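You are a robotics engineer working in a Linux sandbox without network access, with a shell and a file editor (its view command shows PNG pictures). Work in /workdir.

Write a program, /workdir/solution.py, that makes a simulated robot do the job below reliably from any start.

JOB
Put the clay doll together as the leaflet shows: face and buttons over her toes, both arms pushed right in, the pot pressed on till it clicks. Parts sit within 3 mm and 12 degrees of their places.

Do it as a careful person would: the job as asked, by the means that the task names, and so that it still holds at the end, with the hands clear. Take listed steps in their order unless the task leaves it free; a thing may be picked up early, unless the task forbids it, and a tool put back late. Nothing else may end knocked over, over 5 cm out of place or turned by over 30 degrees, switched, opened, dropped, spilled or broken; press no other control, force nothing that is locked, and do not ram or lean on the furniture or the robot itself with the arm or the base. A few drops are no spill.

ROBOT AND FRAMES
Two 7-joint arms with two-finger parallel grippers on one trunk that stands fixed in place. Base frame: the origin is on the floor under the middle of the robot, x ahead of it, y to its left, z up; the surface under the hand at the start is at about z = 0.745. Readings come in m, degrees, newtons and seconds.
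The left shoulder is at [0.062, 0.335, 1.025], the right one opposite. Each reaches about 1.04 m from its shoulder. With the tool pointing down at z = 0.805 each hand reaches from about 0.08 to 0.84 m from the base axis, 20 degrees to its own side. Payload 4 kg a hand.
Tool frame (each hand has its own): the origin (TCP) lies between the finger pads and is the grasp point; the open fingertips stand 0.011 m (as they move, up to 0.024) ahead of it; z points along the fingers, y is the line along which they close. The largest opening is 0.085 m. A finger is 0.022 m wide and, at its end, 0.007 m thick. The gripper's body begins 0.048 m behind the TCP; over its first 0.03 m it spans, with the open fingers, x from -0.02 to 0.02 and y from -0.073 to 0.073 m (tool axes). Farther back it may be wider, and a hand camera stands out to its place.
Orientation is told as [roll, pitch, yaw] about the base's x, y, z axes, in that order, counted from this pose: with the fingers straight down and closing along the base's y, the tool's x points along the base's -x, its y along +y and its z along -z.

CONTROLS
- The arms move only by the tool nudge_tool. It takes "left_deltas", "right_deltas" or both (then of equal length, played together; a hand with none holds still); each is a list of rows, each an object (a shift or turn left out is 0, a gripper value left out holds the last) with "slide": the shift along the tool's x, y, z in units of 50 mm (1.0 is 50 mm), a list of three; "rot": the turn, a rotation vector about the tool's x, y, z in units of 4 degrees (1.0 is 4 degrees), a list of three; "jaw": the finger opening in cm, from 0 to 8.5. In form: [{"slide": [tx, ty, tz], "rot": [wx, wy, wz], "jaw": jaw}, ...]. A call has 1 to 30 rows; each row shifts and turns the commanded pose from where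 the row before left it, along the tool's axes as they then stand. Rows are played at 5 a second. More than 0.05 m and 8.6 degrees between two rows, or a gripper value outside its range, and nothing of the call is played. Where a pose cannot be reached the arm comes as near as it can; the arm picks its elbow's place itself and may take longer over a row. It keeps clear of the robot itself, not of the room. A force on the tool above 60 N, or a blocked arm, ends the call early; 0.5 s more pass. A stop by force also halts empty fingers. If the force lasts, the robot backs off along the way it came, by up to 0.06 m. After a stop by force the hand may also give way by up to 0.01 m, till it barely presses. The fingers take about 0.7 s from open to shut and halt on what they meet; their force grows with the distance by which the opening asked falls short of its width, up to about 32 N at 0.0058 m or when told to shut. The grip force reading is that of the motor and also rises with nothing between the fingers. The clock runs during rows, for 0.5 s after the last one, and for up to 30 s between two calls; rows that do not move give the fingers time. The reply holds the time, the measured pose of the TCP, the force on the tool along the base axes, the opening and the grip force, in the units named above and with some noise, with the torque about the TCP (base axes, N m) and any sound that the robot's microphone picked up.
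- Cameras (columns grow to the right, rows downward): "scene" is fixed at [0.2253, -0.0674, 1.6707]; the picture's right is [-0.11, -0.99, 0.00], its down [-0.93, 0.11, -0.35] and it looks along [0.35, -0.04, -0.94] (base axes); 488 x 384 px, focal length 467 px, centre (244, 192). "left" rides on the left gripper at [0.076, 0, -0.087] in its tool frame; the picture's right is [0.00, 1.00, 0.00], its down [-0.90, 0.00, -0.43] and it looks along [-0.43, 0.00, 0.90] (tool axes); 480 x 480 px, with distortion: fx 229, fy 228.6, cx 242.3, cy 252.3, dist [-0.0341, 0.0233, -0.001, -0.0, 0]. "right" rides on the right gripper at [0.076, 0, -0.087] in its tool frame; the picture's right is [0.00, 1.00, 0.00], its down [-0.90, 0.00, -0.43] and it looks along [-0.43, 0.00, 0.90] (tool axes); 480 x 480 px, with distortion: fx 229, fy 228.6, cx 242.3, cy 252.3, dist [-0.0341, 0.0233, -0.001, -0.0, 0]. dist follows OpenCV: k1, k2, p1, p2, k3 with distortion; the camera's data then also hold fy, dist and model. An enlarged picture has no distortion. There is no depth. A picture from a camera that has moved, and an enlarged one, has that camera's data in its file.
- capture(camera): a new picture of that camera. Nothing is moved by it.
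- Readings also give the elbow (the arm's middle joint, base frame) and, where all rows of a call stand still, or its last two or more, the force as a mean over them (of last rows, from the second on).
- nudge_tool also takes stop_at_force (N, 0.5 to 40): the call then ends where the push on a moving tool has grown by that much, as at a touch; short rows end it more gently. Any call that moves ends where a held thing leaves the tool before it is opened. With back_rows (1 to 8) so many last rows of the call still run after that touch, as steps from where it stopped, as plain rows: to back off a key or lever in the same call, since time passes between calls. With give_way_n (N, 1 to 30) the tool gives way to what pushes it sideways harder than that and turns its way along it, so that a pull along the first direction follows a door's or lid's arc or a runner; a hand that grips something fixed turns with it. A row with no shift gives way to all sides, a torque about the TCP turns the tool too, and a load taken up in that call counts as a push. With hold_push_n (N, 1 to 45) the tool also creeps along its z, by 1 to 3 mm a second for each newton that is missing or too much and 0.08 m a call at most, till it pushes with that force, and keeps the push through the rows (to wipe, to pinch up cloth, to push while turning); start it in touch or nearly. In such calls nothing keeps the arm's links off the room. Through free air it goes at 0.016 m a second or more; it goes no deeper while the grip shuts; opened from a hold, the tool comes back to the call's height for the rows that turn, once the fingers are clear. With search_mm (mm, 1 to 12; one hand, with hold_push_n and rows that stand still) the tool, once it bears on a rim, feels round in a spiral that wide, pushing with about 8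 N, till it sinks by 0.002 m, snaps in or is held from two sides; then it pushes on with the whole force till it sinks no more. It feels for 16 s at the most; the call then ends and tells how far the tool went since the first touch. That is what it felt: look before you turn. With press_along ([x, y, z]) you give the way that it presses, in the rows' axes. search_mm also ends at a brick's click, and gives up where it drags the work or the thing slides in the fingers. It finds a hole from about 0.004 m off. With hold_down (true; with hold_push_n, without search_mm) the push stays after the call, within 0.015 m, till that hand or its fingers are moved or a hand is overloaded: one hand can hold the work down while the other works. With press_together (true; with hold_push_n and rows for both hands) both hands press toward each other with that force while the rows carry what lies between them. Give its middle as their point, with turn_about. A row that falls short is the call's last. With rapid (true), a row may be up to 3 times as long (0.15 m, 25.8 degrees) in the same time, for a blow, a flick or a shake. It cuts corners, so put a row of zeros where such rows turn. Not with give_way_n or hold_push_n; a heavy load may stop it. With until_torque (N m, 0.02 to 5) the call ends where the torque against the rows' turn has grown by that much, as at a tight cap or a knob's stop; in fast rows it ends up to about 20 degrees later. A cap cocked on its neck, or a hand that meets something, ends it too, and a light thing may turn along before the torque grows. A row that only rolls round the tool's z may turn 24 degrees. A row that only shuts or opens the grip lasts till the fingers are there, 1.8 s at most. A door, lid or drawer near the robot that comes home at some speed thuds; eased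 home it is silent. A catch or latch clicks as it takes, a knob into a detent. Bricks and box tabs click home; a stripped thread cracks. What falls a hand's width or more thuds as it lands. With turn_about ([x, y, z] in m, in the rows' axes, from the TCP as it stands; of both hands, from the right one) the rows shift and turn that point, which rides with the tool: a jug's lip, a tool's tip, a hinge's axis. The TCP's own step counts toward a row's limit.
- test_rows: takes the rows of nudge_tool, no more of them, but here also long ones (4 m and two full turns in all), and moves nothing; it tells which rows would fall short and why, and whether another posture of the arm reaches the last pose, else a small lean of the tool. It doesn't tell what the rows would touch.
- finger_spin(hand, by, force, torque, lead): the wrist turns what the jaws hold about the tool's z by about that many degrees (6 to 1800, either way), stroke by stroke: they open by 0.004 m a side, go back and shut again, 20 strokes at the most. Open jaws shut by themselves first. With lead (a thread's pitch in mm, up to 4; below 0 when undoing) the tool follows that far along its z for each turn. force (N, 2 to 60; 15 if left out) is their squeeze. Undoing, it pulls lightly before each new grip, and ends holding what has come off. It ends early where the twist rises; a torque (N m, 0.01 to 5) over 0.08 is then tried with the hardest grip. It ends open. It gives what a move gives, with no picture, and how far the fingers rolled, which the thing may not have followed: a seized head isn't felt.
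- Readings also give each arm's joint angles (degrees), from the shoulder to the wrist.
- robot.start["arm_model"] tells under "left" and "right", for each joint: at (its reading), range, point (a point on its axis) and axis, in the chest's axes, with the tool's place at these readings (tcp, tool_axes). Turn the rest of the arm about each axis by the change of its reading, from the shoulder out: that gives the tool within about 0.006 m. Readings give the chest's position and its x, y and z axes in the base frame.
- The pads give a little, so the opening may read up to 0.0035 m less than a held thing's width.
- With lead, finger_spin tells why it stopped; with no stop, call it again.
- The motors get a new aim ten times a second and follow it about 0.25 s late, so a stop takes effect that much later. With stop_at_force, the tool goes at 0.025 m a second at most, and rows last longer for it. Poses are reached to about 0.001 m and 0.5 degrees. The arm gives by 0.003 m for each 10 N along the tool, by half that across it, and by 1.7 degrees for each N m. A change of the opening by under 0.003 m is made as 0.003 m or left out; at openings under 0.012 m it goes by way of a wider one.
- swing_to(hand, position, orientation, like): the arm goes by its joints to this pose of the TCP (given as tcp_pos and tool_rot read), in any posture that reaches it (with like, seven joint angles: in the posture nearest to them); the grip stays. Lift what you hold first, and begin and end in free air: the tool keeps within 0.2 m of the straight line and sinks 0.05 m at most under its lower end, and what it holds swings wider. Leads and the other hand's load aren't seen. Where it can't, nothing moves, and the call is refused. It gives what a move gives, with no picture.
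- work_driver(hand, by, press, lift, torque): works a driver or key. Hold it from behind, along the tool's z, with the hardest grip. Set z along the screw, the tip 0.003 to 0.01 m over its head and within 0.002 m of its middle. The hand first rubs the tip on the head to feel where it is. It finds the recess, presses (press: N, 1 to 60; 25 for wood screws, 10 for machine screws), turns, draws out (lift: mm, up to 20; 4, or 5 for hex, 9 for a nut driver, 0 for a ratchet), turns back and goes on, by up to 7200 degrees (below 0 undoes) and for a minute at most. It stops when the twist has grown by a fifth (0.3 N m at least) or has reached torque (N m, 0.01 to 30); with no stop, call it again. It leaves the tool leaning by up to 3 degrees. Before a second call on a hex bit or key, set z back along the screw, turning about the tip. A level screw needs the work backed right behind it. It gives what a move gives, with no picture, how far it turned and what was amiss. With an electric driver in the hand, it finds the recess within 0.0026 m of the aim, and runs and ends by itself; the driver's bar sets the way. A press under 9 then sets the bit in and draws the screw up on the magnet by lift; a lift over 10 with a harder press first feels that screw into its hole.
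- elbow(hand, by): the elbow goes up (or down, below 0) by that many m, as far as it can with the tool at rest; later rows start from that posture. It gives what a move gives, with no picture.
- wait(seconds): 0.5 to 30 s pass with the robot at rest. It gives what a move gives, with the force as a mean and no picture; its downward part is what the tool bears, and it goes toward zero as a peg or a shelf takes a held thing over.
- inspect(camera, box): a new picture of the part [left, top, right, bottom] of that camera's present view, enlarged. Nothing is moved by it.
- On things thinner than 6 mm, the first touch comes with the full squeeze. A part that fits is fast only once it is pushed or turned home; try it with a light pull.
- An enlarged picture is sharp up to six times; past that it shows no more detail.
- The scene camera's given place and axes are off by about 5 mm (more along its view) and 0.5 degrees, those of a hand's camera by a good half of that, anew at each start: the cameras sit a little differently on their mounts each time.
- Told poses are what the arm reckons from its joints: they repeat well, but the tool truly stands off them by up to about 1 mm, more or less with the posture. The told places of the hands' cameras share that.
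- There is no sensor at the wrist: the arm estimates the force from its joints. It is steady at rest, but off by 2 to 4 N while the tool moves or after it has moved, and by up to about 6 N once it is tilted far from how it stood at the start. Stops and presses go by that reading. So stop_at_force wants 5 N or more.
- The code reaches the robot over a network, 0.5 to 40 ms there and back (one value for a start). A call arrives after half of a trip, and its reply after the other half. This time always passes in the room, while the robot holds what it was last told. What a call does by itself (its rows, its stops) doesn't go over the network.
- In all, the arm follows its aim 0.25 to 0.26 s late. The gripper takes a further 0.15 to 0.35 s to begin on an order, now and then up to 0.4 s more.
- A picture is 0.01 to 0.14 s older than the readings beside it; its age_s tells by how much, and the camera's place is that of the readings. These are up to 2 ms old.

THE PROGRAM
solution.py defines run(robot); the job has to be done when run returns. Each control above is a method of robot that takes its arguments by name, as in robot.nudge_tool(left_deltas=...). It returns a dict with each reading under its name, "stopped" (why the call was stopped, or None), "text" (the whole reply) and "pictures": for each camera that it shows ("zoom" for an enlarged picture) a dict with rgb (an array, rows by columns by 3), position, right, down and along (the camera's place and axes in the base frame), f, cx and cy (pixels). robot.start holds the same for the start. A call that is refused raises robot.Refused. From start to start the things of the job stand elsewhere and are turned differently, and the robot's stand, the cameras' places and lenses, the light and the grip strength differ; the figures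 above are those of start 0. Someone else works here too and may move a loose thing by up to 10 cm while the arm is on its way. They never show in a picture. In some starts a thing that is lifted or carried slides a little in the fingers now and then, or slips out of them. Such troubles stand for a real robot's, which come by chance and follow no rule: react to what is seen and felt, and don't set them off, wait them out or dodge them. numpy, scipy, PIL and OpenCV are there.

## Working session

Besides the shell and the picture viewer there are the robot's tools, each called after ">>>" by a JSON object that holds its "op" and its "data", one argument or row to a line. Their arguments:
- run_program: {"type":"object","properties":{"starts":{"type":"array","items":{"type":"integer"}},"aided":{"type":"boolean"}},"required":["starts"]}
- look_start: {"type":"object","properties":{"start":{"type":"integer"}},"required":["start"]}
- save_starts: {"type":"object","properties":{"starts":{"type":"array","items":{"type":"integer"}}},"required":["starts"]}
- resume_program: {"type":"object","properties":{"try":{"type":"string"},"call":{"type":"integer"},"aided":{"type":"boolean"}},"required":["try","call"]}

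Start 0 reads:
time: 0.0
left_tcp_pos: [0.4524, 0.0839, 1.0586]
left_tool_rot: [0.0, -0.1, 0.0]
left_wrist_force: [0.0, 0.0, 0.0]
left_moment: [0.0, 0.0, 0.0]
left_opening: 0.0851
left_grasp_force: 0.1
left_joint angles: [18.5, 22.8, -20.7, 77.1, 8.0, 81.5, 141.1]
left_elbow: [0.214, 0.2851, 1.4141]
right_tcp_pos: [0.4612, -0.2877, 1.0189]
right_tool_rot: [0.0, 0.0, 0.0]
right_wrist_force: [0.0, 0.0, 0.0]
right_moment: [0.0, 0.0, 0.0]
right_opening: 0.0851
right_grasp_force: 0.1
right_joint angles: [-42.6, 39.6, -85.4, 93.0, 39.6, 84.7, 134.2]
right_elbow: [0.247, -0.5161, 1.353]
chest position: [-0.0001, -0.0001, 1.0247]
chest axes: [[1.0, 0.0004, 0.0], [-0.0004, 1.0, 0.0], [0.0, 0.0, 1.0]]
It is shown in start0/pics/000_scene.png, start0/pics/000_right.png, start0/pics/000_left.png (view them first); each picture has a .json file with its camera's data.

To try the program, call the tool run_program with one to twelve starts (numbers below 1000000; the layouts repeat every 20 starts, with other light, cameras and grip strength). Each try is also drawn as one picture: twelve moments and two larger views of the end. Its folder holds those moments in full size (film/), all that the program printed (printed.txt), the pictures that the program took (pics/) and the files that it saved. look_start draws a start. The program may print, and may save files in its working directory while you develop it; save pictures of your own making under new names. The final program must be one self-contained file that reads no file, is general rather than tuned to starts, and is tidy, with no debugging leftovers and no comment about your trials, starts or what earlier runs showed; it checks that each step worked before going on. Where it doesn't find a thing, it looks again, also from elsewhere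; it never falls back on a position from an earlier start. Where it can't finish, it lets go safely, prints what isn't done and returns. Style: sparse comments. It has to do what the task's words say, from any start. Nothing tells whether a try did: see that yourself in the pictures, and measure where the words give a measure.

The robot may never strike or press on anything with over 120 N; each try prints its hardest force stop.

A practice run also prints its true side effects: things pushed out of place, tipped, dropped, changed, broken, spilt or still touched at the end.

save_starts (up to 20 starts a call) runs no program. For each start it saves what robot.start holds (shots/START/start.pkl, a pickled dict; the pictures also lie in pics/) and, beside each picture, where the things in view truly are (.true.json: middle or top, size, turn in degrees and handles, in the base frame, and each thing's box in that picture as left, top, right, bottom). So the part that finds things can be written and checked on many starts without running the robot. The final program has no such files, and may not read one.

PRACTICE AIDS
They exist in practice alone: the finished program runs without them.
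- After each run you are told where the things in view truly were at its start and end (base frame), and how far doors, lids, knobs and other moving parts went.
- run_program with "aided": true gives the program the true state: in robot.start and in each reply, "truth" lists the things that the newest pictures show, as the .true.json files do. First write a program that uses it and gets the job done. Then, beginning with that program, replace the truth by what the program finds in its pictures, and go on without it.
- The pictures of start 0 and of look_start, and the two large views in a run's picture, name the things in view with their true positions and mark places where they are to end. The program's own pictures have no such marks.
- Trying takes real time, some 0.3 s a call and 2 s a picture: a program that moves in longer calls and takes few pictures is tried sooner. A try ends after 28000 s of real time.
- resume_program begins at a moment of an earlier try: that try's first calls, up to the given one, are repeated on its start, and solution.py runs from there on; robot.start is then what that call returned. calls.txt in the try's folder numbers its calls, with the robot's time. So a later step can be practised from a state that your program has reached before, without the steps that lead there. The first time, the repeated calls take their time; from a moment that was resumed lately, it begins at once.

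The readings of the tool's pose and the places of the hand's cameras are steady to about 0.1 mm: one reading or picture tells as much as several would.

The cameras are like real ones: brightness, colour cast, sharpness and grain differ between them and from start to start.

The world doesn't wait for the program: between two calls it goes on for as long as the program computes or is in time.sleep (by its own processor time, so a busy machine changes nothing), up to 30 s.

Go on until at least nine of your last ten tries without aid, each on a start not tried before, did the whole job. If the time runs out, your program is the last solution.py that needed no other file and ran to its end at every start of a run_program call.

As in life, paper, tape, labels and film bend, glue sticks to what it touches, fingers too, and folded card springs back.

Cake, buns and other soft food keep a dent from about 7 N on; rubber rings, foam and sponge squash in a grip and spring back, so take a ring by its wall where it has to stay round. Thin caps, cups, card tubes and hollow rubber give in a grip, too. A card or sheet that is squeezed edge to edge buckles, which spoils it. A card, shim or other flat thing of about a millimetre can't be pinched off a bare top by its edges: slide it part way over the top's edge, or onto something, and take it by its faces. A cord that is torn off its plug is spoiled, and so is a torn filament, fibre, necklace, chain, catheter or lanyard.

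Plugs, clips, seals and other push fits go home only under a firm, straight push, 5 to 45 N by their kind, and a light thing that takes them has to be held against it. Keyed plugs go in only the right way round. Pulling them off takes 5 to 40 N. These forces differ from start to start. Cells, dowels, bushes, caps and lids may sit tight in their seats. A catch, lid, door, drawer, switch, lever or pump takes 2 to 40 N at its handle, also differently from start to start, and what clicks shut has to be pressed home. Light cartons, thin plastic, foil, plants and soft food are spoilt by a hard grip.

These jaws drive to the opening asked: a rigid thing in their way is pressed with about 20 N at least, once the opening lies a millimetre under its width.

```bash
cd /workdir; ls -laR . | head -50; cat start0/pics/*.json; nproc; free -g
```

```text
.:
total 16
drwxr-xr-x  4 agent agent 4096 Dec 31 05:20 .
drwxr-xr-x 22 root  root  4096 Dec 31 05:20 ..
drwxr-xr-x  2 agent agent 4096 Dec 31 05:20 pics
drwxr-xr-x  3 agent agent 4096 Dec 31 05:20 start0

./pics:
total 8
drwxr-xr-x 2 agent agent 4096 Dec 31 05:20 .
drwxr-xr-x 4 agent agent 4096 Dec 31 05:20 ..

./start0:
total 12
drwxr-xr-x 3 agent agent 4096 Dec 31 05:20 .
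drwxr-xr-x 4 agent agent 4096 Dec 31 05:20 ..
drwxr-xr-x 2 agent agent 4096 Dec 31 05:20 pics

./start0/pics:
total 908
drwxr-xr-x 2 agent agent   4096 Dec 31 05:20 .
drwxr-xr-x 3 agent agent   4096 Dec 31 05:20 ..
-rw-r--r-- 1 agent agent    269 Jan  1  1970 000_left.json
-rw-r--r-- 1 agent agent 307698 Jan  1  1970 000_left.png
-rw-r--r-- 1 agent agent    271 Jan  1  1970 000_right.json
-rw-r--r-- 1 agent agent 318210 Jan  1  1970 000_right.png
-rw-r--r-- 1 agent agent    199 Jan  1  1970 000_scene.json
-rw-r--r-- 1 agent agent 276234 Jan  1  1970 000_scene.png
{"position": [0.3754, 0.0836, 1.1452], "right": [0.0001, 1.0, 0.0005], "down": [0.902, -0.0003, 0.4315], "along": [0.4315, 0.0004, -0.902], "f": 229.0, "cx": 242.3, "cy": 252.3, "fy": 228.6, "dist": [-0.0341, 0.0233, -0.001, -0.0, 0], "model": "radial", "age_s": 0.043}{"position": [0.3846, -0.2882, 1.1052], "right": [0.0008, 1.0, 0.0011], "down": [0.9025, -0.0013, 0.4308], "along": [0.4308, 0.0006, -0.9025], "f": 229.0, "cx": 242.3, "cy": 252.3, "fy": 228.6, "dist": [-0.0341, 0.0233, -0.001, -0.0, 0], "model": "radial", "age_s": 0.05}{"position": [0.2253, -0.0674, 1.6707], "right": [-0.1133, -0.9936, 0.0], "down": [-0.9303, 0.1061, -0.351], "along": [0.3488, -0.0398, -0.9364], "f": 466.8, "cx": 244.0, "cy": 192.0, "age_s": 0.025}2
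               total        used        free      shared  buff/cache   available
Mem:               3           0           3           0           0           3
Swap:              0           0           0
```

View /workdir/start0/pics/000_scene.png

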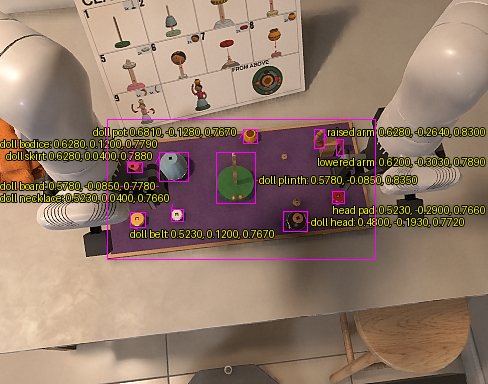

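View /workdir/start0/pics/000_right.png

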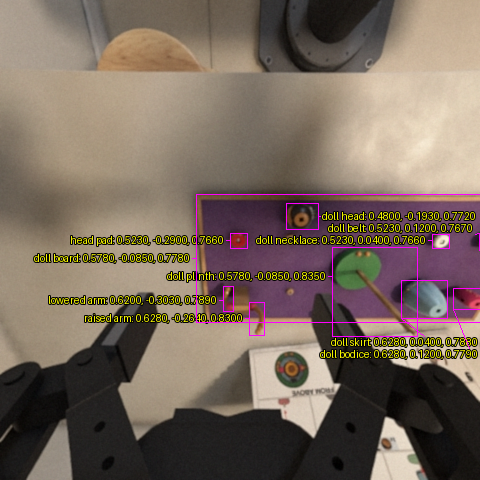

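View /workdir/start0/pics/000_left.png

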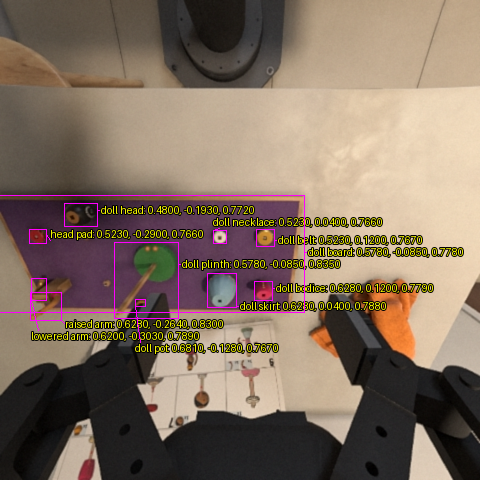

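>>> {"op": "save_starts", "data": {
  "starts": [0,1,2,3,4,5,6,7,8,9,10,11,12,13,14,15,16,17,18,19]
}}

```text
shots/0: start.pkl, pics/000_scene.true.json, pics/000_right.true.json, pics/000_left.true.json
shots/1: start.pkl, pics/000_scene.true.json, pics/000_right.true.json, pics/000_left.true.json
shots/2: start.pkl, pics/000_scene.true.json, pics/000_right.true.json, pics/000_left.true.json
shots/3: start.pkl, pics/000_scene.true.json, pics/000_right.true.json, pics/000_left.true.json
shots/4: start.pkl, pics/000_scene.true.json, pics/000_right.true.json, pics/000_left.true.json
shots/5: start.pkl, pics/000_scene.true.json, pics/000_right.true.json, pics/000_left.true.json
shots/6: start.pkl, pics/000_scene.true.json, pics/000_right.true.json, pics/000_left.true.json
shots/7: start.pkl, pics/000_scene.true.json, pics/000_right.true.json, pics/000_left.true.json
shots/8: start.pkl, pics/000_scene.true.json, pics/000_right.true.json, pics/000_left.true.json
shots/9: start.pkl, pics/000_scene.true.json, pics/000_right.true.json, pics/000_left.true.json
shots/10: start.pkl, pics/000_scene.true.json, pics/000_right.true.json, pics/000_left.true.json
shots/11: start.pkl, pics/000_scene.true.json, pics/000_right.true.json, pics/000_left.true.json
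shots/12: start.pkl, pics/000_scene.true.json, pics/000_right.true.json, pics/000_left.true.json
shots/13: start.pkl, pics/000_scene.true.json, pics/000_right.true.json, pics/000_left.true.json
shots/14: start.pkl, pics/000_scene.true.json, pics/000_right.true.json, pics/000_left.true.json
shots/15: start.pkl, pics/000_scene.true.json, pics/000_right.true.json, pics/000_left.true.json
shots/16: start.pkl, pics/000_scene.true.json, pics/000_right.true.json, pics/000_left.true.json
shots/17: start.pkl, pics/000_scene.true.json, pics/000_right.true.json, pics/000_left.true.json
shots/18: start.pkl, pics/000_scene.true.json, pics/000_right.true.json, pics/000_left.true.json
shots/19: start.pkl, pics/000_scene.true.json, pics/000_right.true.json, pics/000_left.true.json
```

```bash
cd /workdir; ls -R shots/0; cat shots/0/pics/*scene*.true.json; python3 -c "
import pickle
d=pickle.load(open('shots/0/start.pkl','rb'))
for k,v in d.items():
    if k!='pictures': print(k,v)
"; python3 -V; pip list 2>/dev/null
```

```text
shots/0:
pics
start.pkl

shots/0/pics:
000_left.json
000_left.png
000_left.true.json
000_right.json
000_right.png
000_right.true.json
000_scene.json
000_scene.png
000_scene.true.json
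{"time_s": 0.0, "things": [{"name": "doll skirt", "centre": [0.628, 0.04, 0.788], "size": [0.057, 0.057, 0.05], "yaw": -90.0, "tilt": 0, "foot_top_z": [0.763, 0.813], "box": [159, 152, 188, 181]}, {"name": "doll belt", "centre": [0.523, 0.12, 0.767], "size": [0.029, 0.029, 0.008], "yaw": -90.0, "tilt": 0, "foot_top_z": [0.763, 0.771], "box": [130, 212, 145, 227]}, {"name": "doll bodice", "centre": [0.628, 0.12, 0.779], "size": [0.034, 0.024, 0.032], "yaw": -90.0, "tilt": 0, "foot_top_z": [0.763, 0.795], "box": [127, 162, 142, 172]}, {"name": "doll necklace", "centre": [0.523, 0.04, 0.766], "size": [0.022, 0.022, 0.007], "yaw": -90.0, "tilt": 0, "foot_top_z": [0.763, 0.77], "box": [171, 209, 183, 221]}, {"name": "doll head", "centre": [0.48, -0.193, 0.772], "size": [0.038, 0.048, 0.034], "yaw": 12.0, "tilt": 0, "foot_top_z": [0.755, 0.789], "box": [283, 211, 307, 231]}, {"name": "head pad", "centre": [0.523, -0.29, 0.766], "size": [0.025, 0.025, 0.007], "yaw": -90.0, "tilt": 0, "foot_top_z": [0.763, 0.77], "box": [332, 191, 344, 203]}, {"name": "raised arm", "centre": [0.628, -0.264, 0.83], "size": [0.034, 0.014, 0.069], "yaw": -90.0, "tilt": 2, "foot_top_z": [0.795, 0.865], "box": [314, 129, 324, 148]}, {"name": "lowered arm", "centre": [0.62, -0.303, 0.789], "size": [0.032, 0.03, 0.041], "yaw": -90.0, "tilt": 2, "foot_top_z": [0.768, 0.81], "box": [336, 139, 343, 155]}, {"name": "doll pot", "centre": [0.681, -0.128, 0.767], "size": [0.03, 0.03, 0.025], "yaw": -16.0, "tilt": 0, "foot_top_z": [0.755, 0.78], "box": [243, 129, 257, 143]}, {"name": "doll plinth", "centre": [0.578, -0.085, 0.835], "size": [0.08, 0.08, 0.16], "yaw": -90.0, "tilt": 0, "foot_top_z": [0.755, 0.915], "box": [216, 152, 255, 203]}, {"name": "doll board", "centre": [0.578, -0.085, 0.778], "size": [0.54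, 0.25, 0.067], "yaw": -90.0, "tilt": 0, "foot_top_z": [0.745, 0.812], "box": [107, 119, 375, 259]}]}stopped None
text time: 0.0
left_tcp_pos: [0.4524, 0.0839, 1.0586]
left_tool_rot: [0.0, -0.1, 0.0]
left_wrist_force: [0.0, 0.0, 0.0]
left_moment: [0.0, 0.0, 0.0]
left_opening: 0.0851
left_grasp_force: 0.1
left_joint angles: [18.5, 22.8, -20.7, 77.1, 8.0, 81.5, 141.1]
left_elbow: [0.214, 0.2851, 1.4141]
right_tcp_pos: [0.4612, -0.2877, 1.0189]
right_tool_rot: [0.0, 0.0, 0.0]
right_wrist_force: [0.0, 0.0, 0.0]
right_moment: [0.0, 0.0, 0.0]
right_opening: 0.0851
right_grasp_force: 0.1
right_joint angles: [-42.6, 39.6, -85.4, 93.0, 39.6, 84.7, 134.2]
right_elbow: [0.247, -0.5161, 1.353]
chest position: [-0.0001, -0.0001, 1.0247]
chest axes: [[1.0, 0.0004, 0.0], [-0.0004, 1.0, 0.0], [0.0, 0.0, 1.0]]
time 0.0
left_tcp_pos [0.4524, 0.0839, 1.0586]
left_tool_rot [0.0, -0.1, 0.0]
left_wrist_force [0.0, 0.0, 0.0]
left_moment [0.0, 0.0, 0.0]
left_opening 0.0851
left_grasp_force 0.1
left_joint angles [18.5, 22.8, -20.7, 77.1, 8.0, 81.5, 141.1]
left_elbow [0.214, 0.2851, 1.4141]
right_tcp_pos [0.4612, -0.2877, 1.0189]
right_tool_rot [0.0, 0.0, 0.0]
right_wrist_force [0.0, 0.0, 0.0]
right_moment [0.0, 0.0, 0.0]
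right_opening 0.0851
right_grasp_force 0.1
right_joint angles [-42.6, 39.6, -85.4, 93.0, 39.6, 84.7, 134.2]
right_elbow [0.247, -0.5161, 1.353]
chest position [-0.0001, -0.0001, 1.0247]
chest axes [[1.0, 0.0004, 0.0], [-0.0004, 1.0, 0.0], [0.0, 0.0, 1.0]]
arm_model {'left': {'at': [18.51, 22.77, -20.73, 77.1, 8.0, 81.5, 141.1], 'range': [[-175.0, 175.0], [-126.0, 126.0], [-175.0, 175.0], [2.0, 145.0], [-175.0, 175.0], [-117.0, 117.0], [-175.0, 175.0]], 'point': [[0.06, 0.33, -0.1284], [0.0617, 0.3351, 0.0], [0.1409, 0.3153, 0.194], [0.2143, 0.2844, 0.3888], [0.3708, 0.1499, 0.3591], [0.4522, 0.0839, 0.3435], [0.4523, 0.0838, 0.1761]], 'axis': [[0.0, 0.0, -1.0], [0.3175, 0.9483, 0.0], [0.367, -0.1229, 0.9221], [0.6065, 0.7832, -0.137], [0.7695, -0.6215, -0.147], [0.6284, 0.7779, 0.0006], [0.001, -0.0001, -1.0]], 'slides': [False, False, False, False, False, False, False], 'tcp': [0.4524, 0.0838, 0.034], 'tool_axes': [[-1.0, 0.0005, -0.001], [0.0005, 1.0, -0.0001], [0.001, -0.0001, -1.0]]}, 'right': {'at': [-42.56, 39.61, -85.41, 93.0, 39.64, 84.73, 134.17], 'range': [[-175.0, 175.0], [-126.0, 126.0], [-175.0, 175.0], [2.0, 145.0], [-175.0, 175.0], [-117.0, 117.0], [-175.0, 175.0]], 'point': [[0.06, -0.33, -0.1284], [0.0564, -0.334, 0.0], [0.1508, -0.4294, 0.1621], [0.2464, -0.5164, 0.3282], [0.3878, -0.3639, 0.3132], [0.4612, -0.2881, 0.3036], [0.4611, -0.2879, 0.1361]], 'axis': [[0.0, 0.0, 1.0], [0.6764, 0.7365, 0.0], [-0.4696, 0.4312, -0.7704], [-0.5115, 0.5784, 0.6355], [-0.6941, -0.7141, 0.0913], [-0.717, 0.697, 0.0003], [-0.0002, -0.0006, 1.0]], 'slides': [False, False, False, False, False, False, False], 'tcp': [0.4611, -0.2878, -0.0059], 'tool_axes': [[-1.0, 0.0004, -0.0002], [0.0004, 1.0, 0.0006], [0.0002, 0.0006, -1.0]]}}
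Python 3.13.15
```

```bash
cd /workdir; cat > mont.py <<'E'
import sys,cv2,numpy as np
def mont(files,out,cols,scale=1.0):
    ims=[cv2.imread(f) if isinstance(f,str) else f for f in files]
    h=max(i.shape[0] for i in ims);w=max(i.shape[1] for i in ims)
    rows=(len(ims)+cols-1)//cols
    M=np.zeros((rows*h,cols*w,3),np.uint8)
    for k,i in enumerate(ims):
        M[k//cols*h:k//cols*h+i.shape[0],k%cols*w:k%cols*w+i.shape[1]]=i
    if scale!=1: M=cv2.resize(M,None,fx=scale,fy=scale,interpolation=cv2.INTER_AREA if scale<1 else cv2.INTER_CUBIC)
    cv2.imwrite(out,M)
if __name__=='__main__':
    mont(sys.argv[4:],sys.argv[1],int(sys.argv[2]),float(sys.argv[3]))
E
python3 mont.py /tmp/a.png 4 1 $(for i in $(seq 0 11); do echo shots/$i/pics/000_scene.png; done)
python3 mont.py /tmp/b.png 4 1 $(for i in $(seq 12 19); do echo shots/$i/pics/000_scene.png; done)
python3 - <<'E'
import json,numpy as np,cv2,scipy
print(cv2.__version__,scipy.__version__,np.__version__)
for s in range(20):
    T={}
    for c in ['scene','left','right']:
        for t in json.load(open(f'shots/{s}/pics/000_{c}.true.json'))['things']: T[t['name']]=t
    b=T['doll board'];a=np.radians(b['yaw']+90)
    print(s,b['centre'],b['yaw'],b['size'],b['foot_top_z'])
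    R=np.array([[np.cos(a),np.sin(a)],[-np.sin(a),np.cos(a)]])
    print('   ',' | '.join(f"{n.replace('doll ','')} {np.round(R@(np.array(t['centre'][:2])-b['centre'][:2])*1000).astype(int)} {t['yaw']-b['yaw']:.0f}" for n,t in T.items() if n!='doll board'))
E
```

```text
4.12.0 1.16.1 2.3.5
0 [0.578, -0.085, 0.778] -90.0 [0.54, 0.25, 0.067] [0.745, 0.812]
    skirt [ 50 125] 0 | belt [-55 205] 0 | bodice [ 50 205] 0 | necklace [-55 125] 0 | head [ -98 -108] 102 | head pad [ -55 -205] 0 | raised arm [  50 -179] 0 | lowered arm [  42 -218] 0 | pot [103 -43] 74 | plinth [0 0] 0
1 [0.578, -0.035, 0.778] -90.0 [0.54, 0.25, 0.067] [0.745, 0.812]Traceback (most recent call last):
  File "<stdin>", line 10, in <module>
  File "<stdin>", line 10, in <genexpr>
KeyError: 'yaw'
```

View /tmp/a.png

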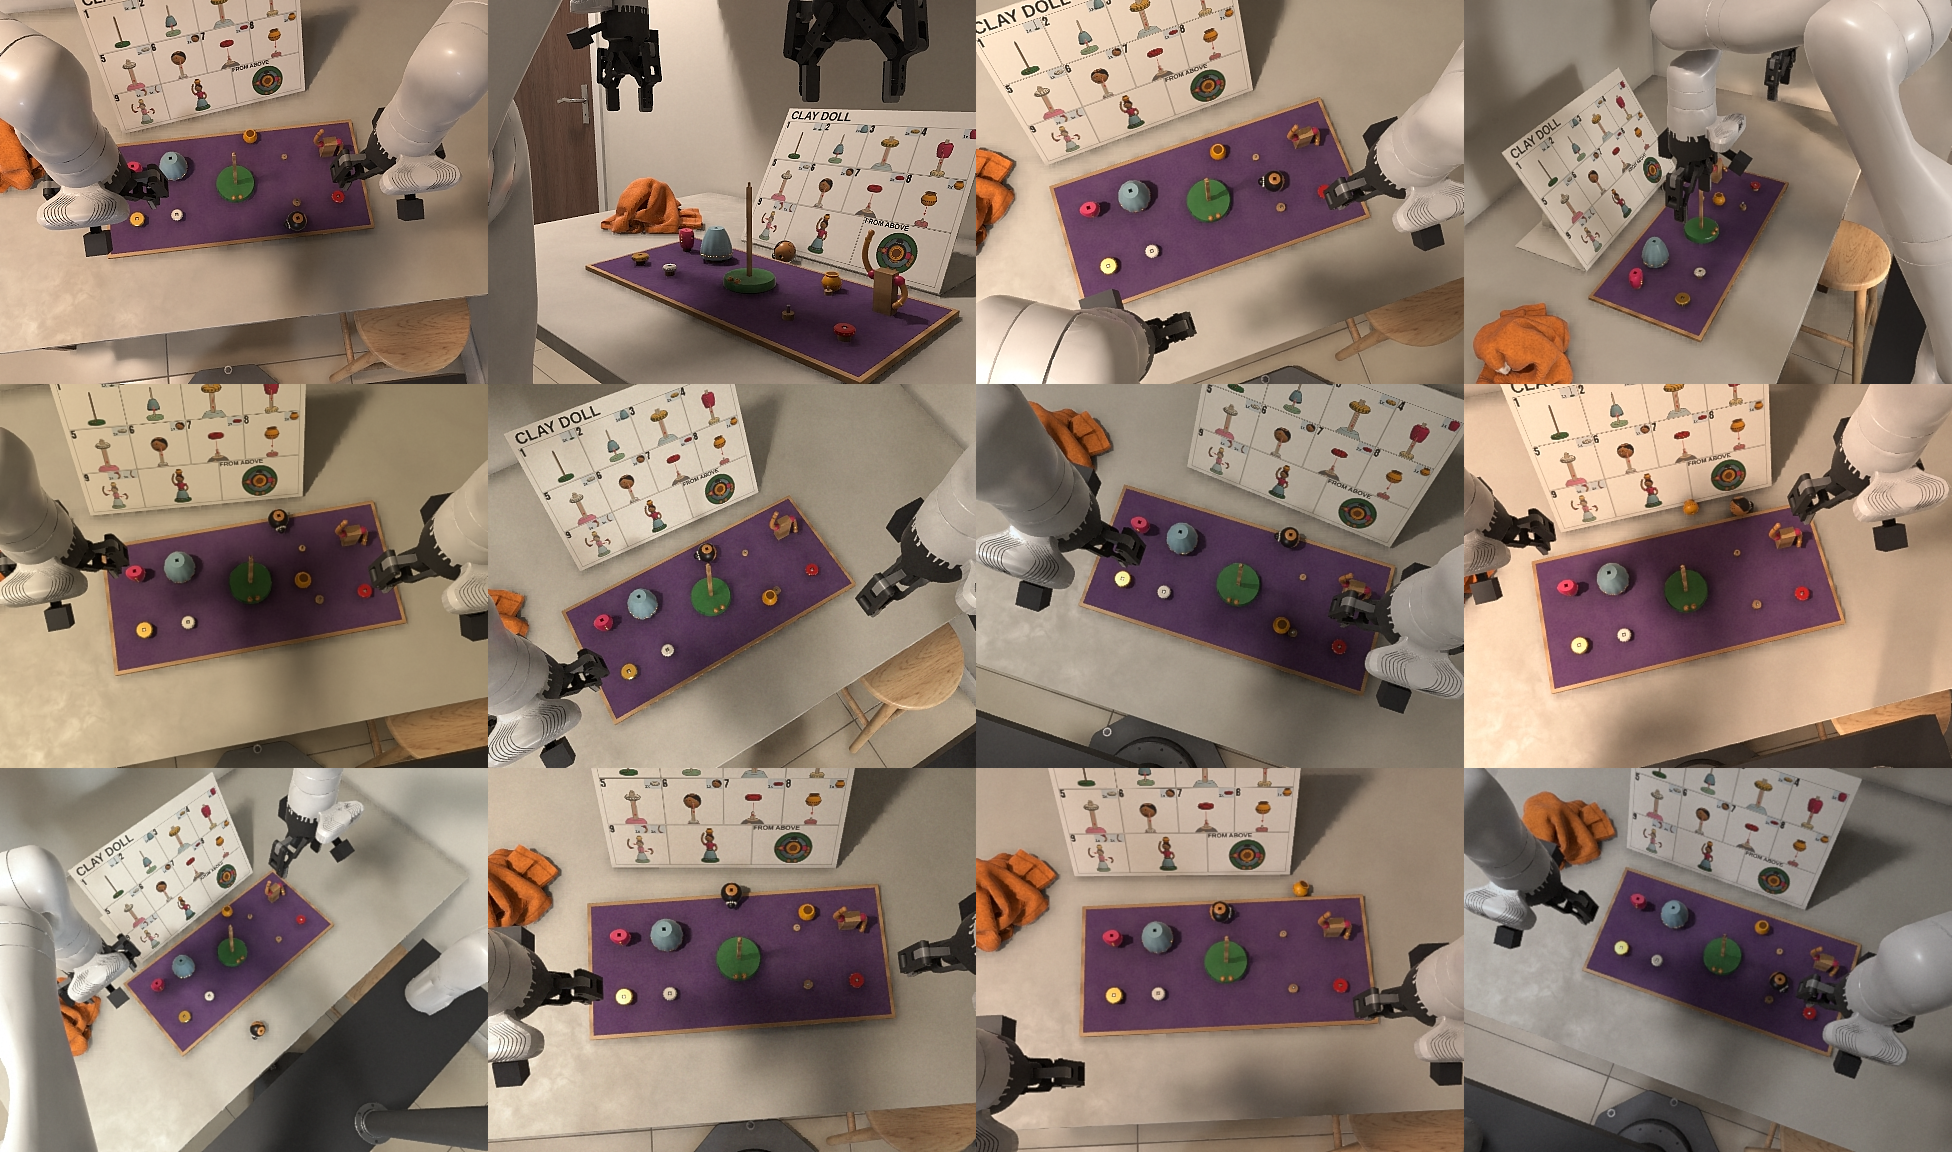

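```bash
cd /workdir; python3 - <<'E'
import json,numpy as np,cv2,scipy,pickle
for s in range(20):
    T={}
    for c in ['scene','left','right']:
        for t in json.load(open(f'shots/{s}/pics/000_{c}.true.json'))['things']: T[t['name']]=t
    b=T['doll board'];a=np.radians(b['yaw']+90)
    d=pickle.load(open(f'shots/{s}/start.pkl','rb'))
    print(s,b['centre'],b['yaw'],b['foot_top_z'],'L',d['left_tcp_pos'],d['left_tool_rot'],'R',d['right_tcp_pos'],d['right_tool_rot'],d['chest position'],d['pictures']['scene']['position'])
    R=np.array([[np.cos(a),np.sin(a)],[-np.sin(a),np.cos(a)]])
    print('   ',' | '.join(f"{n.replace('doll ','')} {np.round(R@(np.array(t['centre'][:2])-b['centre'][:2])*1000).astype(int)} {t.get('yaw',999)-b['yaw']:.0f}" for n,t in T.items() if n not in('doll board','doll head','doll pot')))
    for n in ('doll head','doll pot'):
        t=T.get(n)
        if t: t.pop('box'); print('      ',np.round(R@(np.array(t['centre'][:2])-b['centre'][:2])*1000),t)
E
```

```text
0 [0.578, -0.085, 0.778] -90.0 [0.745, 0.812] L [0.4524, 0.0839, 1.0586] [0.0, -0.1, 0.0] R [0.4612, -0.2877, 1.0189] [0.0, 0.0, 0.0] [-0.0001, -0.0001, 1.0247] [ 0.2253 -0.0674  1.6707]
    skirt [ 50 125] 0 | belt [-55 205] 0 | bodice [ 50 205] 0 | necklace [-55 125] 0 | head pad [ -55 -205] 0 | raised arm [  50 -179] 0 | lowered arm [  42 -218] 0 | plinth [0 0] 0
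       [ -98. -108.] {'name': 'doll head', 'centre': [0.48, -0.193, 0.772], 'size': [0.038, 0.048, 0.034], 'yaw': 12.0, 'tilt': 0, 'foot_top_z': [0.755, 0.789]}Traceback (most recent call last):
  File "<stdin>", line 13, in <module>
KeyError: 'box'
```

View /tmp/b.png

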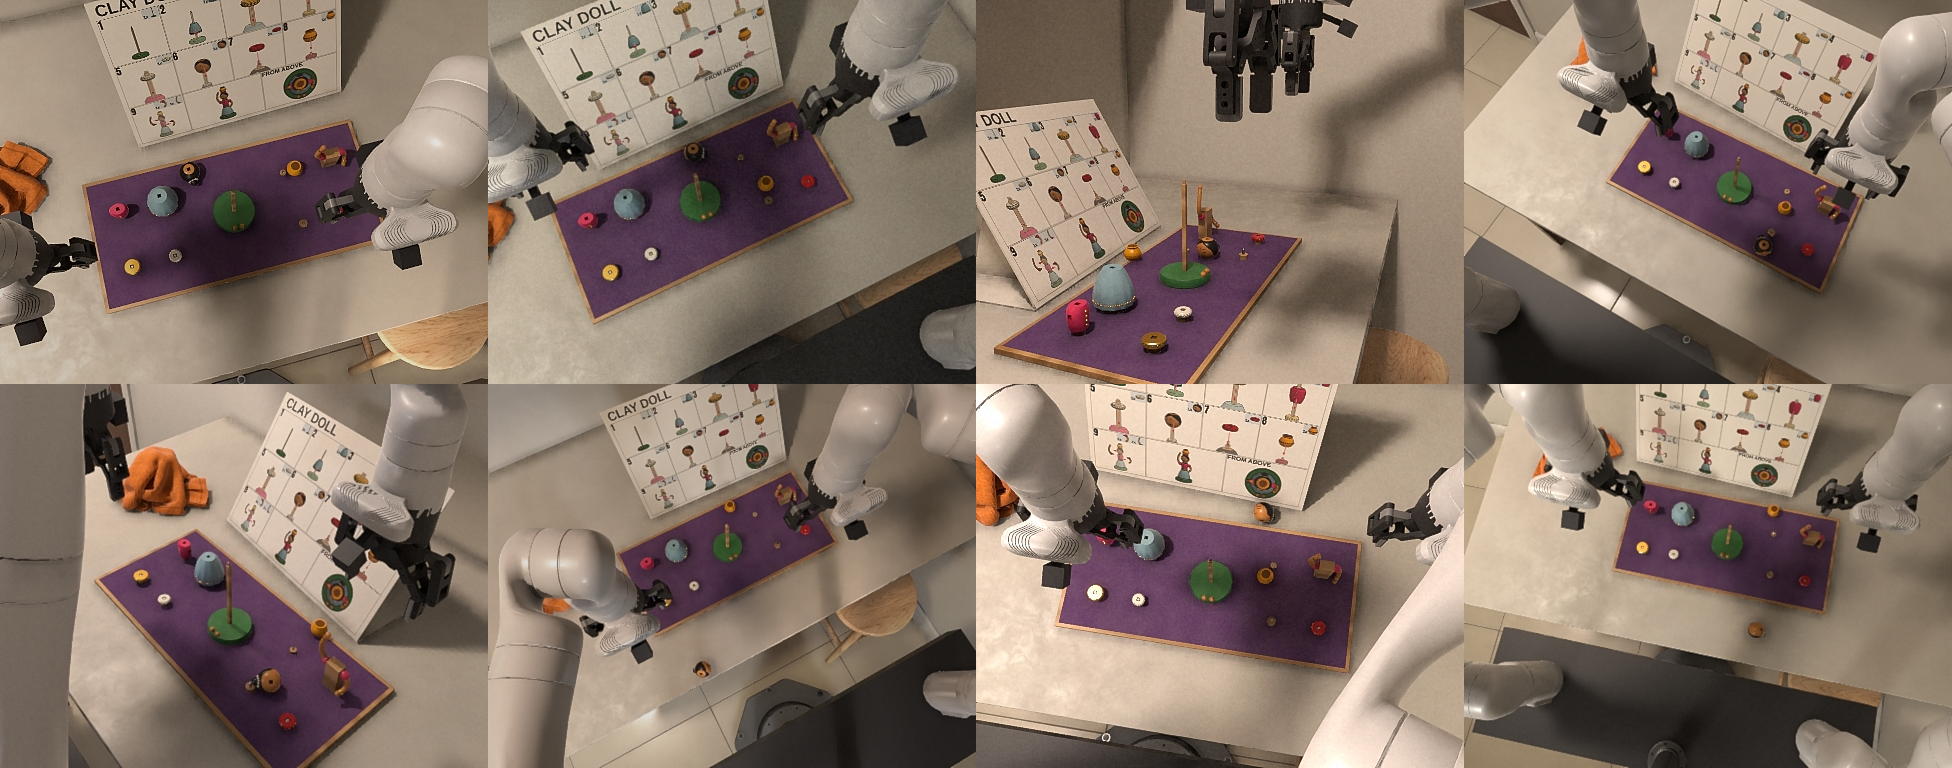

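```bash
cd /workdir; python3 - <<'E'
import json,numpy as np,cv2,scipy,pickle
for s in range(20):
    T={}
    for c in ['scene','left','right']:
        for t in json.load(open(f'shots/{s}/pics/000_{c}.true.json'))['things']: T[t['name']]=t
    b=T['doll board'];a=np.radians(b['yaw']+90)
    d=pickle.load(open(f'shots/{s}/start.pkl','rb'))
    print(s,b['centre'],b['yaw'],b['foot_top_z'],'L',d['left_tcp_pos'],d['left_tool_rot'],'R',d['right_tcp_pos'],d['right_tool_rot'],d['chest position'][2])
    R=np.array([[np.cos(a),np.sin(a)],[-np.sin(a),np.cos(a)]])
    print('   ',' | '.join(f"{n.replace('doll ','')[:4]} {np.round(R@(np.array(t['centre'][:2])-b['centre'][:2])*1000).astype(int)} {t.get('yaw',999)-b['yaw']:.0f}" for n,t in T.items() if n not in('doll board','doll head','doll pot')))
    for n in ('doll head','doll pot'):
        t=T.get(n)
        if t: t.pop('box',0); print('      ',np.round(R@(np.array(t['centre'][:2])-b['centre'][:2])*1000),*[(v if k in('name','centre','yaw','tilt','foot_top_z','size') else (k,v)) for k,v in t.items()])
E
```

```text
0 [0.578, -0.085, 0.778] -90.0 [0.745, 0.812] L [0.4524, 0.0839, 1.0586] [0.0, -0.1, 0.0] R [0.4612, -0.2877, 1.0189] [0.0, 0.0, 0.0] 1.0247
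    skir [ 50 125] 0 | belt [-55 205] 0 | bodi [ 50 205] 0 | neck [-55 125] 0 | head [ -55 -205] 0 | rais [  50 -179] 0 | lowe [  42 -218] 0 | plin [0 0] 0
       [ -98. -108.] doll head [0.48, -0.193, 0.772] [0.038, 0.048, 0.034] 12.0 0 [0.755, 0.789]
       [103. -43.] doll pot [0.681, -0.128, 0.767] [0.03, 0.03, 0.025] -16.0 0 [0.755, 0.78]
1 [0.578, -0.035, 0.778] -90.0 [0.745, 0.812] L [0.5146, 0.1735, 1.027] [0.0, 0.0, 0.0] R [0.474, -0.266, 1.0452] [0.0, -0.1, 0.1] 1.025
    skir [ 50 125] 0 | belt [-55 205] 0 | bodi [ 50 205] 0 | neck [-55 125] 0 | head [ -55 -205] 0 | rais [  50 -179] 0 | lowe [  42 -218] 0 | plin [0 0] 0 | oran [143 440] 1089 | leaf [277 -14] -2
       [149.  56.] doll head [0.727, 0.021, 0.761] [0.038, 0.048, 0.034] -47.0 71 [0.729, 0.794]
       [  69. -103.] doll pot [0.647, -0.138, 0.767] [0.03, 0.03, 0.025] -77.0 0 [0.755, 0.78]
2 [0.628, 0.015, 0.778] -90.0 [0.745, 0.812] L [0.428, 0.1667, 1.0852] [0.1, 0.1, 0.0] R [0.5124, -0.1784, 1.0269] [0.0, 0.1, 0.0] 1.0248
    skir [ 50 125] 0 | belt [-55 205] 0 | bodi [ 50 205] 0 | neck [-55 125] 0 | head [ -55 -205] 0 | rais [  50 -179] 0 | lowe [  42 -218] 0 | plin [0 0] 0
       [  -5. -118.] doll head [0.623, -0.103, 0.772] [0.038, 0.048, 0.034] -19.0 0 [0.755, 0.789]
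       [ 81. -46.] doll pot [0.709, -0.031, 0.767] [0.03, 0.03, 0.025] -13.0 0 [0.755, 0.78]
3 [0.578, 0.015, 0.778] -90.0 [0.745, 0.812] L [0.5019, 0.2076, 1.0143] [0.0, 0.0, 0.1] R [0.4958, -0.224, 1.0284] [0.0, 0.0, -0.1] 1.0249
    skir [ 50 125] 0 | belt [-55 205] 0 | bodi [ 50 205] 0 | neck [-55 125] 0 | head [ -55 -205] 0 | rais [  50 -179] 0 | lowe [  42 -218] 0 | plin [0 0] 0 | oran [143 440] 1089 | leaf [269   0] 1
       [ 146. -115.] doll head [0.724, -0.1, 0.762] [0.038, 0.048, 0.034] -81.0 15 [0.739, 0.786]
       [   6. -114.] doll pot [0.584, -0.099, 0.767] [0.03, 0.03, 0.025] -134.0 0 [0.755, 0.78]
4 [0.528, -0.035, 0.778] -90.0 [0.745, 0.812] L [0.5034, 0.2045, 1.033] [0.0, 0.0, 0.0] R [0.403, -0.2199, 1.0998] [0.1, 0.1, -0.2] 1.0249
    skir [ 50 125] 0 | belt [-55 205] 0 | bodi [ 50 205] 0 | neck [-55 125] 0 | head [ -55 -205] 0 | rais [  50 -179] 0 | lowe [  42 -218] 0 | plin [0 0] 0 | oran [143 439] 1089 | leaf [273  66] -5
       [107. -75.] doll head [0.635, -0.11, 0.772] [0.038, 0.048, 0.034] 95.0 0 [0.755, 0.789]
       [-14. -97.] doll pot [0.514, -0.132, 0.767] [0.03, 0.03, 0.025] -101.0 0 [0.755, 0.78]
5 [0.628, -0.085, 0.778] -90.0 [0.745, 0.812] L [0.5075, 0.1927, 1.0243] [-0.1, 0.0, -0.2] R [0.3963, -0.2334, 1.1073] [0.0, 0.0, 0.0] 1.0249
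    skir [ 50 125] 0 | belt [-55 205] 0 | bodi [ 50 205] 0 | neck [-55 125] 0 | head [ -55 -205] 0 | rais [  50 -179] 0 | lowe [  42 -218] 0 | oran [143 440] 1089 | plin [0 0] 0
       [ 85. -34.] doll head [0.713, -0.119, 0.772] [0.038, 0.048, 0.034] -14.0 0 [0.755, 0.789]
       [-63. -98.] doll pot [0.565, -0.183, 0.767] [0.03, 0.03, 0.025] 25.0 0 [0.755, 0.78]
6 [0.528, -0.085, 0.778] -90.0 [0.745, 0.812] L [0.451, 0.0894, 1.0932] [0.0, 0.0, 0.1] R [0.4673, -0.2786, 1.0561] [0.0, 0.0, 0.0] 1.0249
    skir [ 50 125] 0 | belt [-55 205] 0 | bodi [ 50 205] 0 | neck [-55 125] 0 | head [ -55 -205] 0 | rais [  50 -179] 0 | lowe [  42 -218] 0 | plin [0 0] 0 | leaf [274 -52] -6
       [111. -60.] doll head [0.639, -0.145, 0.772] [0.038, 0.048, 0.034] 9.0 0 [0.755, 0.789]
       [-49. -96.] doll pot [0.479, -0.181, 0.767] [0.03, 0.03, 0.025] 6.0 0 [0.755, 0.78]
7 [0.478, -0.085, 0.778] -90.0 [0.745, 0.812] L [0.5238, 0.1446, 1.0007] [0.0, 0.0, 0.1] R [0.4586, -0.2919, 1.0754] [0.0, 0.0, 0.0] 1.0249
    skir [ 50 125] 0 | belt [-55 205] 0 | bodi [ 50 205] 0 | neck [-55 125] 0 | head [ -55 -205] 0 | rais [  50 -179] 0 | lowe [  42 -218] 0 | oran [143 440] 1089 | plin [0 0] 0 | leaf [268  -2] 0
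       [ 141. -143.] doll head [0.619, -0.228, 0.762] [0.038, 0.048, 0.034] -156.0 56 [0.733, 0.792]
       [160. -45.] doll pot [0.638, -0.13, 0.759] [0.03, 0.03, 0.025] -94.0 94 [0.737, 0.781]
8 [0.478, -0.035, 0.778] -90.0 [0.745, 0.812] L [0.4857, 0.2435, 1.0354] [0.0, 0.0, 0.0] R [0.4255, -0.1743, 1.0857] [0.0, -0.1, 0.0] 1.0247
    skir [ 50 125] 0 | belt [-55 205] 0 | bodi [ 50 205] 0 | neck [-55 125] 0 | head [ -55 -205] 0 | rais [  50 -179] 0 | lowe [  42 -218] 0 | oran [143 439] 1089 | plin [0 0] 0 | leaf [246  -7] 2
       [-201.   94.] doll head [0.277, 0.059, 0.761] [0.038, 0.048, 0.034] 50.0 43 [0.729, 0.794]
       [101. -70.] doll pot [0.579, -0.105, 0.767] [0.03, 0.03, 0.025] -143.0 0 [0.755, 0.78]
9 [0.578, 0.015, 0.778] -90.0 [0.745, 0.812] L [0.4829, 0.249, 1.0798] [0.0, 0.0, 0.1] R [0.4924, -0.2312, 1.0576] [0.0, -0.1, -0.1] 1.0248
    skir [ 50 125] 0 | belt [-55 205] 0 | bodi [ 50 205] 0 | neck [-55 125] 0 | head [ -55 -205] 0 | rais [  50 -179] 0 | lowe [  42 -218] 0 | plin [0 0] 0 | oran [143 440] 1089
       [115.   5.] doll head [0.693, 0.02, 0.772] [0.038, 0.048, 0.034] 86.0 0 [0.755, 0.789]
       [  76. -130.] doll pot [0.654, -0.115, 0.767] [0.03, 0.03, 0.025] -36.0 0 [0.755, 0.78]
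10 [0.628, -0.035, 0.778] -90.0 [0.745, 0.812] L [0.4133, 0.2012, 1.0974] [0.0, 0.0, 0.1] R [0.4818, -0.2519, 1.0375] [0.1, -0.1, 0.1] 1.0249
    skir [ 50 125] 0 | belt [-55 205] 0 | bodi [ 50 205] 0 | neck [-55 125] 0 | head [ -55 -205] 0 | rais [  50 -179] 0 | lowe [  42 -218] 0 | plin [0 0] 0
       [95.  2.] doll head [0.723, -0.033, 0.772] [0.038, 0.048, 0.034] 175.0 0 [0.755, 0.789]
       [ 139. -150.] doll pot [0.767, -0.185, 0.76] [0.03, 0.03, 0.025] 93.0 34 [0.738, 0.781]
11 [0.578, -0.035, 0.778] -90.0 [0.745, 0.812] L [0.4999, 0.2151, 1.0303] [0.0, -0.1, 0.1] R [0.4888, -0.2387, 1.044] [0.0, -0.1, 0.0] 1.0249
    skir [ 50 125] 0 | belt [-55 205] 0 | bodi [ 50 205] 0 | neck [-55 125] 0 | head [ -55 -205] 0 | rais [  50 -179] 0 | lowe [  42 -218] 0 | plin [0 0] 0 | oran [143 440] 1089 | leaf [261  74] -1
       [ -17. -130.] doll head [0.561, -0.165, 0.772] [0.038, 0.048, 0.034] 143.0 0 [0.755, 0.789]
       [ 86. -59.] doll pot [0.664, -0.094, 0.767] [0.03, 0.03, 0.025] 144.0 0 [0.755, 0.78]
12 [0.578, -0.085, 0.778] -90.0 [0.745, 0.812] L [0.5109, 0.186, 1.0108] [0.0, 0.0, 0.1] R [0.4835, -0.2489, 1.0265] [0.0, 0.0, 0.0] 1.0249
    skir [ 50 125] 0 | belt [-55 205] 0 | bodi [ 50 205] 0 | neck [-55 125] 0 | head [ -55 -205] 0 | rais [  50 -179] 0 | lowe [  42 -218] 0 | plin [0 0] 0 | oran [143 440] 1089 | leaf [276 -58] 2
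       [88. 62.] doll head [0.666, -0.023, 0.772] [0.038, 0.048, 0.034] 99.0 0 [0.755, 0.789]
       [  51. -133.] doll pot [0.629, -0.218, 0.767] [0.03, 0.03, 0.025] 105.0 0 [0.755, 0.78]
13 [0.478, -0.035, 0.778] -90.0 [0.745, 0.812] L [0.5194, 0.1591, 1.0295] [0.0, 0.0, 0.0] R [0.4002, -0.2267, 1.1062] [0.1, -0.1, 0.0] 1.0246
    skir [ 50 125] 0 | belt [-55 205] 0 | bodi [ 50 205] 0 | neck [-55 125] 0 | head [ -55 -205] 0 | rais [  50 -179] 0 | lowe [  42 -218] 0 | plin [0 0] 0 | oran [143 440] 1089 | leaf [252 -52] 2
       [ 93. -33.] doll head [0.571, -0.068, 0.772] [0.038, 0.048, 0.034] 153.0 0 [0.755, 0.789]
       [ -23. -129.] doll pot [0.455, -0.164, 0.767] [0.03, 0.03, 0.025] -146.0 0 [0.755, 0.78]
14 [0.628, 0.065, 0.778] -90.0 [0.745, 0.812] L [0.4547, 0.298, 1.0453] [0.0, 0.0, -0.1] R [0.5156, -0.172, 1.0424] [0.0, 0.0, 0.0] 1.0248
    skir [ 50 125] 0 | belt [-55 205] 0 | bodi [ 50 205] 0 | neck [-55 125] 0 | head [ -55 -205] 0 | rais [  50 -179] 0 | lowe [  42 -218] 0 | plin [0 0] 0
       [   2. -105.] doll head [0.63, -0.04, 0.772] [0.038, 0.048, 0.034] 161.0 0 [0.755, 0.789]
       [119. -43.] doll pot [0.747, 0.022, 0.767] [0.03, 0.03, 0.025] 97.0 0 [0.755, 0.78]
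15 [0.528, 0.015, 0.778] -90.0 [0.745, 0.812] L [0.4305, 0.1608, 1.0922] [0.0, 0.0, 0.0] R [0.5155, -0.1721, 1.0367] [0.0, 0.0, 0.0] 1.0247
    skir [ 50 125] 0 | belt [-55 205] 0 | bodi [ 50 205] 0 | neck [-55 125] 0 | head [ -55 -205] 0 | rais [  50 -179] 0 | lowe [  42 -218] 0 | plin [0 0] 0 | leaf [275  54] -4
       [ -93. -115.] doll head [0.435, -0.1, 0.772] [0.038, 0.048, 0.034] -55.0 0 [0.755, 0.789]
       [   8. -122.] doll pot [0.536, -0.107, 0.767] [0.03, 0.03, 0.025] -34.0 0 [0.755, 0.78]
16 [0.478, -0.135, 0.778] -90.0 [0.745, 0.812] L [0.3739, 0.0427, 1.022] [0.1, 0.0, 0.0] R [0.5242, -0.3782, 1.0111] [-0.2, 0.1, 0.3] 1.0247
    skir [ 50 125] 0 | belt [-55 205] 0 | bodi [ 50 205] 0 | neck [-55 125] 0 | head [ -55 -205] 0 | rais [  50 -179] 0 | lowe [  42 -218] 0 | plin [0 0] 0 | leaf [271  36] -6 | oran [143 440] 1089
       [ -34. -133.] doll head [0.444, -0.268, 0.773] [0.038, 0.048, 0.034] -127.0 137 [0.747, 0.8]
       [ 114. -109.] doll pot [0.592, -0.244, 0.767] [0.03, 0.03, 0.025] -46.0 0 [0.755, 0.78]
17 [0.628, -0.035, 0.778] -90.0 [0.745, 0.812] L [0.5008, 0.2123, 1.0406] [0.1, 0.0, 0.1] R [0.5152, -0.1725, 1.0438] [0.0, 0.0, 0.0] 1.0247
    skir [ 50 125] 0 | belt [-55 205] 0 | bodi [ 50 205] 0 | neck [-55 125] 0 | head [ -55 -205] 0 | rais [  50 -179] 0 | lowe [  42 -218] 0 | plin [0 0] 0 | oran [143 439] 1089 | leaf [263 -66] -2
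       [-250.  202.] doll head [0.378, 0.167, 0.761] [0.038, 0.048, 0.034] 3.0 43 [0.729, 0.794]
       [ 98. -59.] doll pot [0.726, -0.094, 0.767] [0.03, 0.03, 0.025] -173.0 0 [0.755, 0.78]
18 [0.478, -0.085, 0.778] -90.0 [0.745, 0.812] L [0.4541, 0.0693, 1.0373] [0.0, 0.0, 0.0] R [0.5139, -0.3596, 1.0325] [0.0, -0.1, 0.0] 1.0249
    skir [ 50 125] 0 | belt [-55 205] 0 | bodi [ 50 205] 0 | neck [-55 125] 0 | head [ -55 -205] 0 | rais [  50 -179] 0 | lowe [  42 -218] 0 | plin [0 0] 0 | leaf [276  55] -3 | oran [143 439] 1089
       [149. -81.] doll head [0.627, -0.166, 0.761] [0.038, 0.048, 0.034] -91.0 90 [0.732, 0.79]
       [ 26. -97.] doll pot [0.504, -0.182, 0.767] [0.03, 0.03, 0.025] 115.0 0 [0.755, 0.78]
19 [0.478, -0.035, 0.778] -90.0 [0.745, 0.812] L [0.423, 0.1801, 1.105] [0.0, 0.0, 0.1] R [0.4869, -0.2424, 1.0742] [0.0, -0.1, 0.0] 1.0249
    skir [ 50 125] 0 | belt [-55 205] 0 | bodi [ 50 205] 0 | neck [-55 125] 0 | head [ -55 -205] 0 | rais [  50 -179] 0 | lowe [  42 -218] 0 | plin [0 0] 0 | oran [143 440] 1089 | leaf [265  66] -2
       [-198. -113.] doll head [0.28, -0.148, 0.76] [0.038, 0.048, 0.034] -6.0 137 [0.728, 0.793]
       [108. -98.] doll pot [0.586, -0.133, 0.767] [0.03, 0.03, 0.025] 77.0 0 [0.755, 0.78]
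```

```bash
cd /workdir; cat > base.py <<'E'
import numpy as np, cv2, pickle, time
from scipy.spatial.transform import Rotation as Rot
R0=np.diag([-1.,1,-1])
def rpy(a): return Rot.from_euler('xyz',a,degrees=True).as_matrix()@R0
def torpy(R): return Rot.from_matrix(R@R0).as_euler('xyz',degrees=True)
class Bot:
    def __init__(s,robot): s.r=robot; s.last=robot.start
    def pose(s,h): return np.array(s.last[h+'_tcp_pos']),rpy(s.last[h+'_tool_rot'])
    def move(s,h,p=None,R=None,jaw=None,step=.04,**kw):
        p0,Ra=s.pose(h)
        p=p0 if p is None else np.array(p,float); R=Ra if R is None else R
        w=Rot.from_matrix(Ra.T@R).as_rotvec()
        n=int(max(1,np.ceil(np.linalg.norm(p-p0)/step),np.ceil(np.degrees(np.linalg.norm(w))/8)))
        rows=[];Rc=Ra
        for i in range(n):
            row={'slide':(Rc.T@(p-p0)/n/.05).tolist(),'rot':(np.degrees(w)/n/4).tolist()}
            if jaw is not None: row['jaw']=jaw*100
            rows.append(row);Rc=Rc@Rot.from_rotvec(w/n).as_matrix()
        for k in range(0,n,30):
            s.last=s.r.nudge_tool(**{h+'_deltas':rows[k:k+30]},**kw)
            if s.last['stopped']: break
        q,Rq=s.pose(h)
        print(h,'move',np.round(p,4),'err',np.round((q-p)*1000,1),np.round(np.degrees(Rot.from_matrix(Rq@R.T).as_rotvec()),2),s.last['stopped'],s.last[h+'_wrist_force'],list(s.last.get('pictures',{})))
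        return s.last
E
cat base.py > solution.py; cat >> solution.py <<'E'
def run(robot):
    b=Bot(robot)
    for box in ([270,105,385,205],[375,105,488,215],[255,170,375,275],[365,190,480,300]):
        r=robot.inspect(camera='scene',box=box)
        print({k:(v if k!='rgb' else v.shape) for k,v in r['pictures']['zoom'].items()})
    print(r['text'])
    r=b.move('right',[0.62,-0.06,1.02],rpy([0,-25,0]))
    print(r['text'])
    print(r.keys())
    r=robot.capture(camera='right')
    print(r['text'])
    print(r.get('truth'))
    r=robot.inspect(camera='right',box=[60,60,420,420])
    r=robot.inspect(camera='right',box=[200,200,280,280])
    print({k:(v if k!='rgb' else v.shape) for k,v in r['pictures']['zoom'].items()})
    r=robot.inspect(camera='right',box=[10,20,90,100])
    print({k:(v if k!='rgb' else v.shape) for k,v in r['pictures']['zoom'].items()})
    r=robot.inspect(camera='right',box=[200,200,280,400])
    print({k:(v if k!='rgb' else v.shape) for k,v in r['pictures']['zoom'].items()})
E
```

```text
(no output)
```

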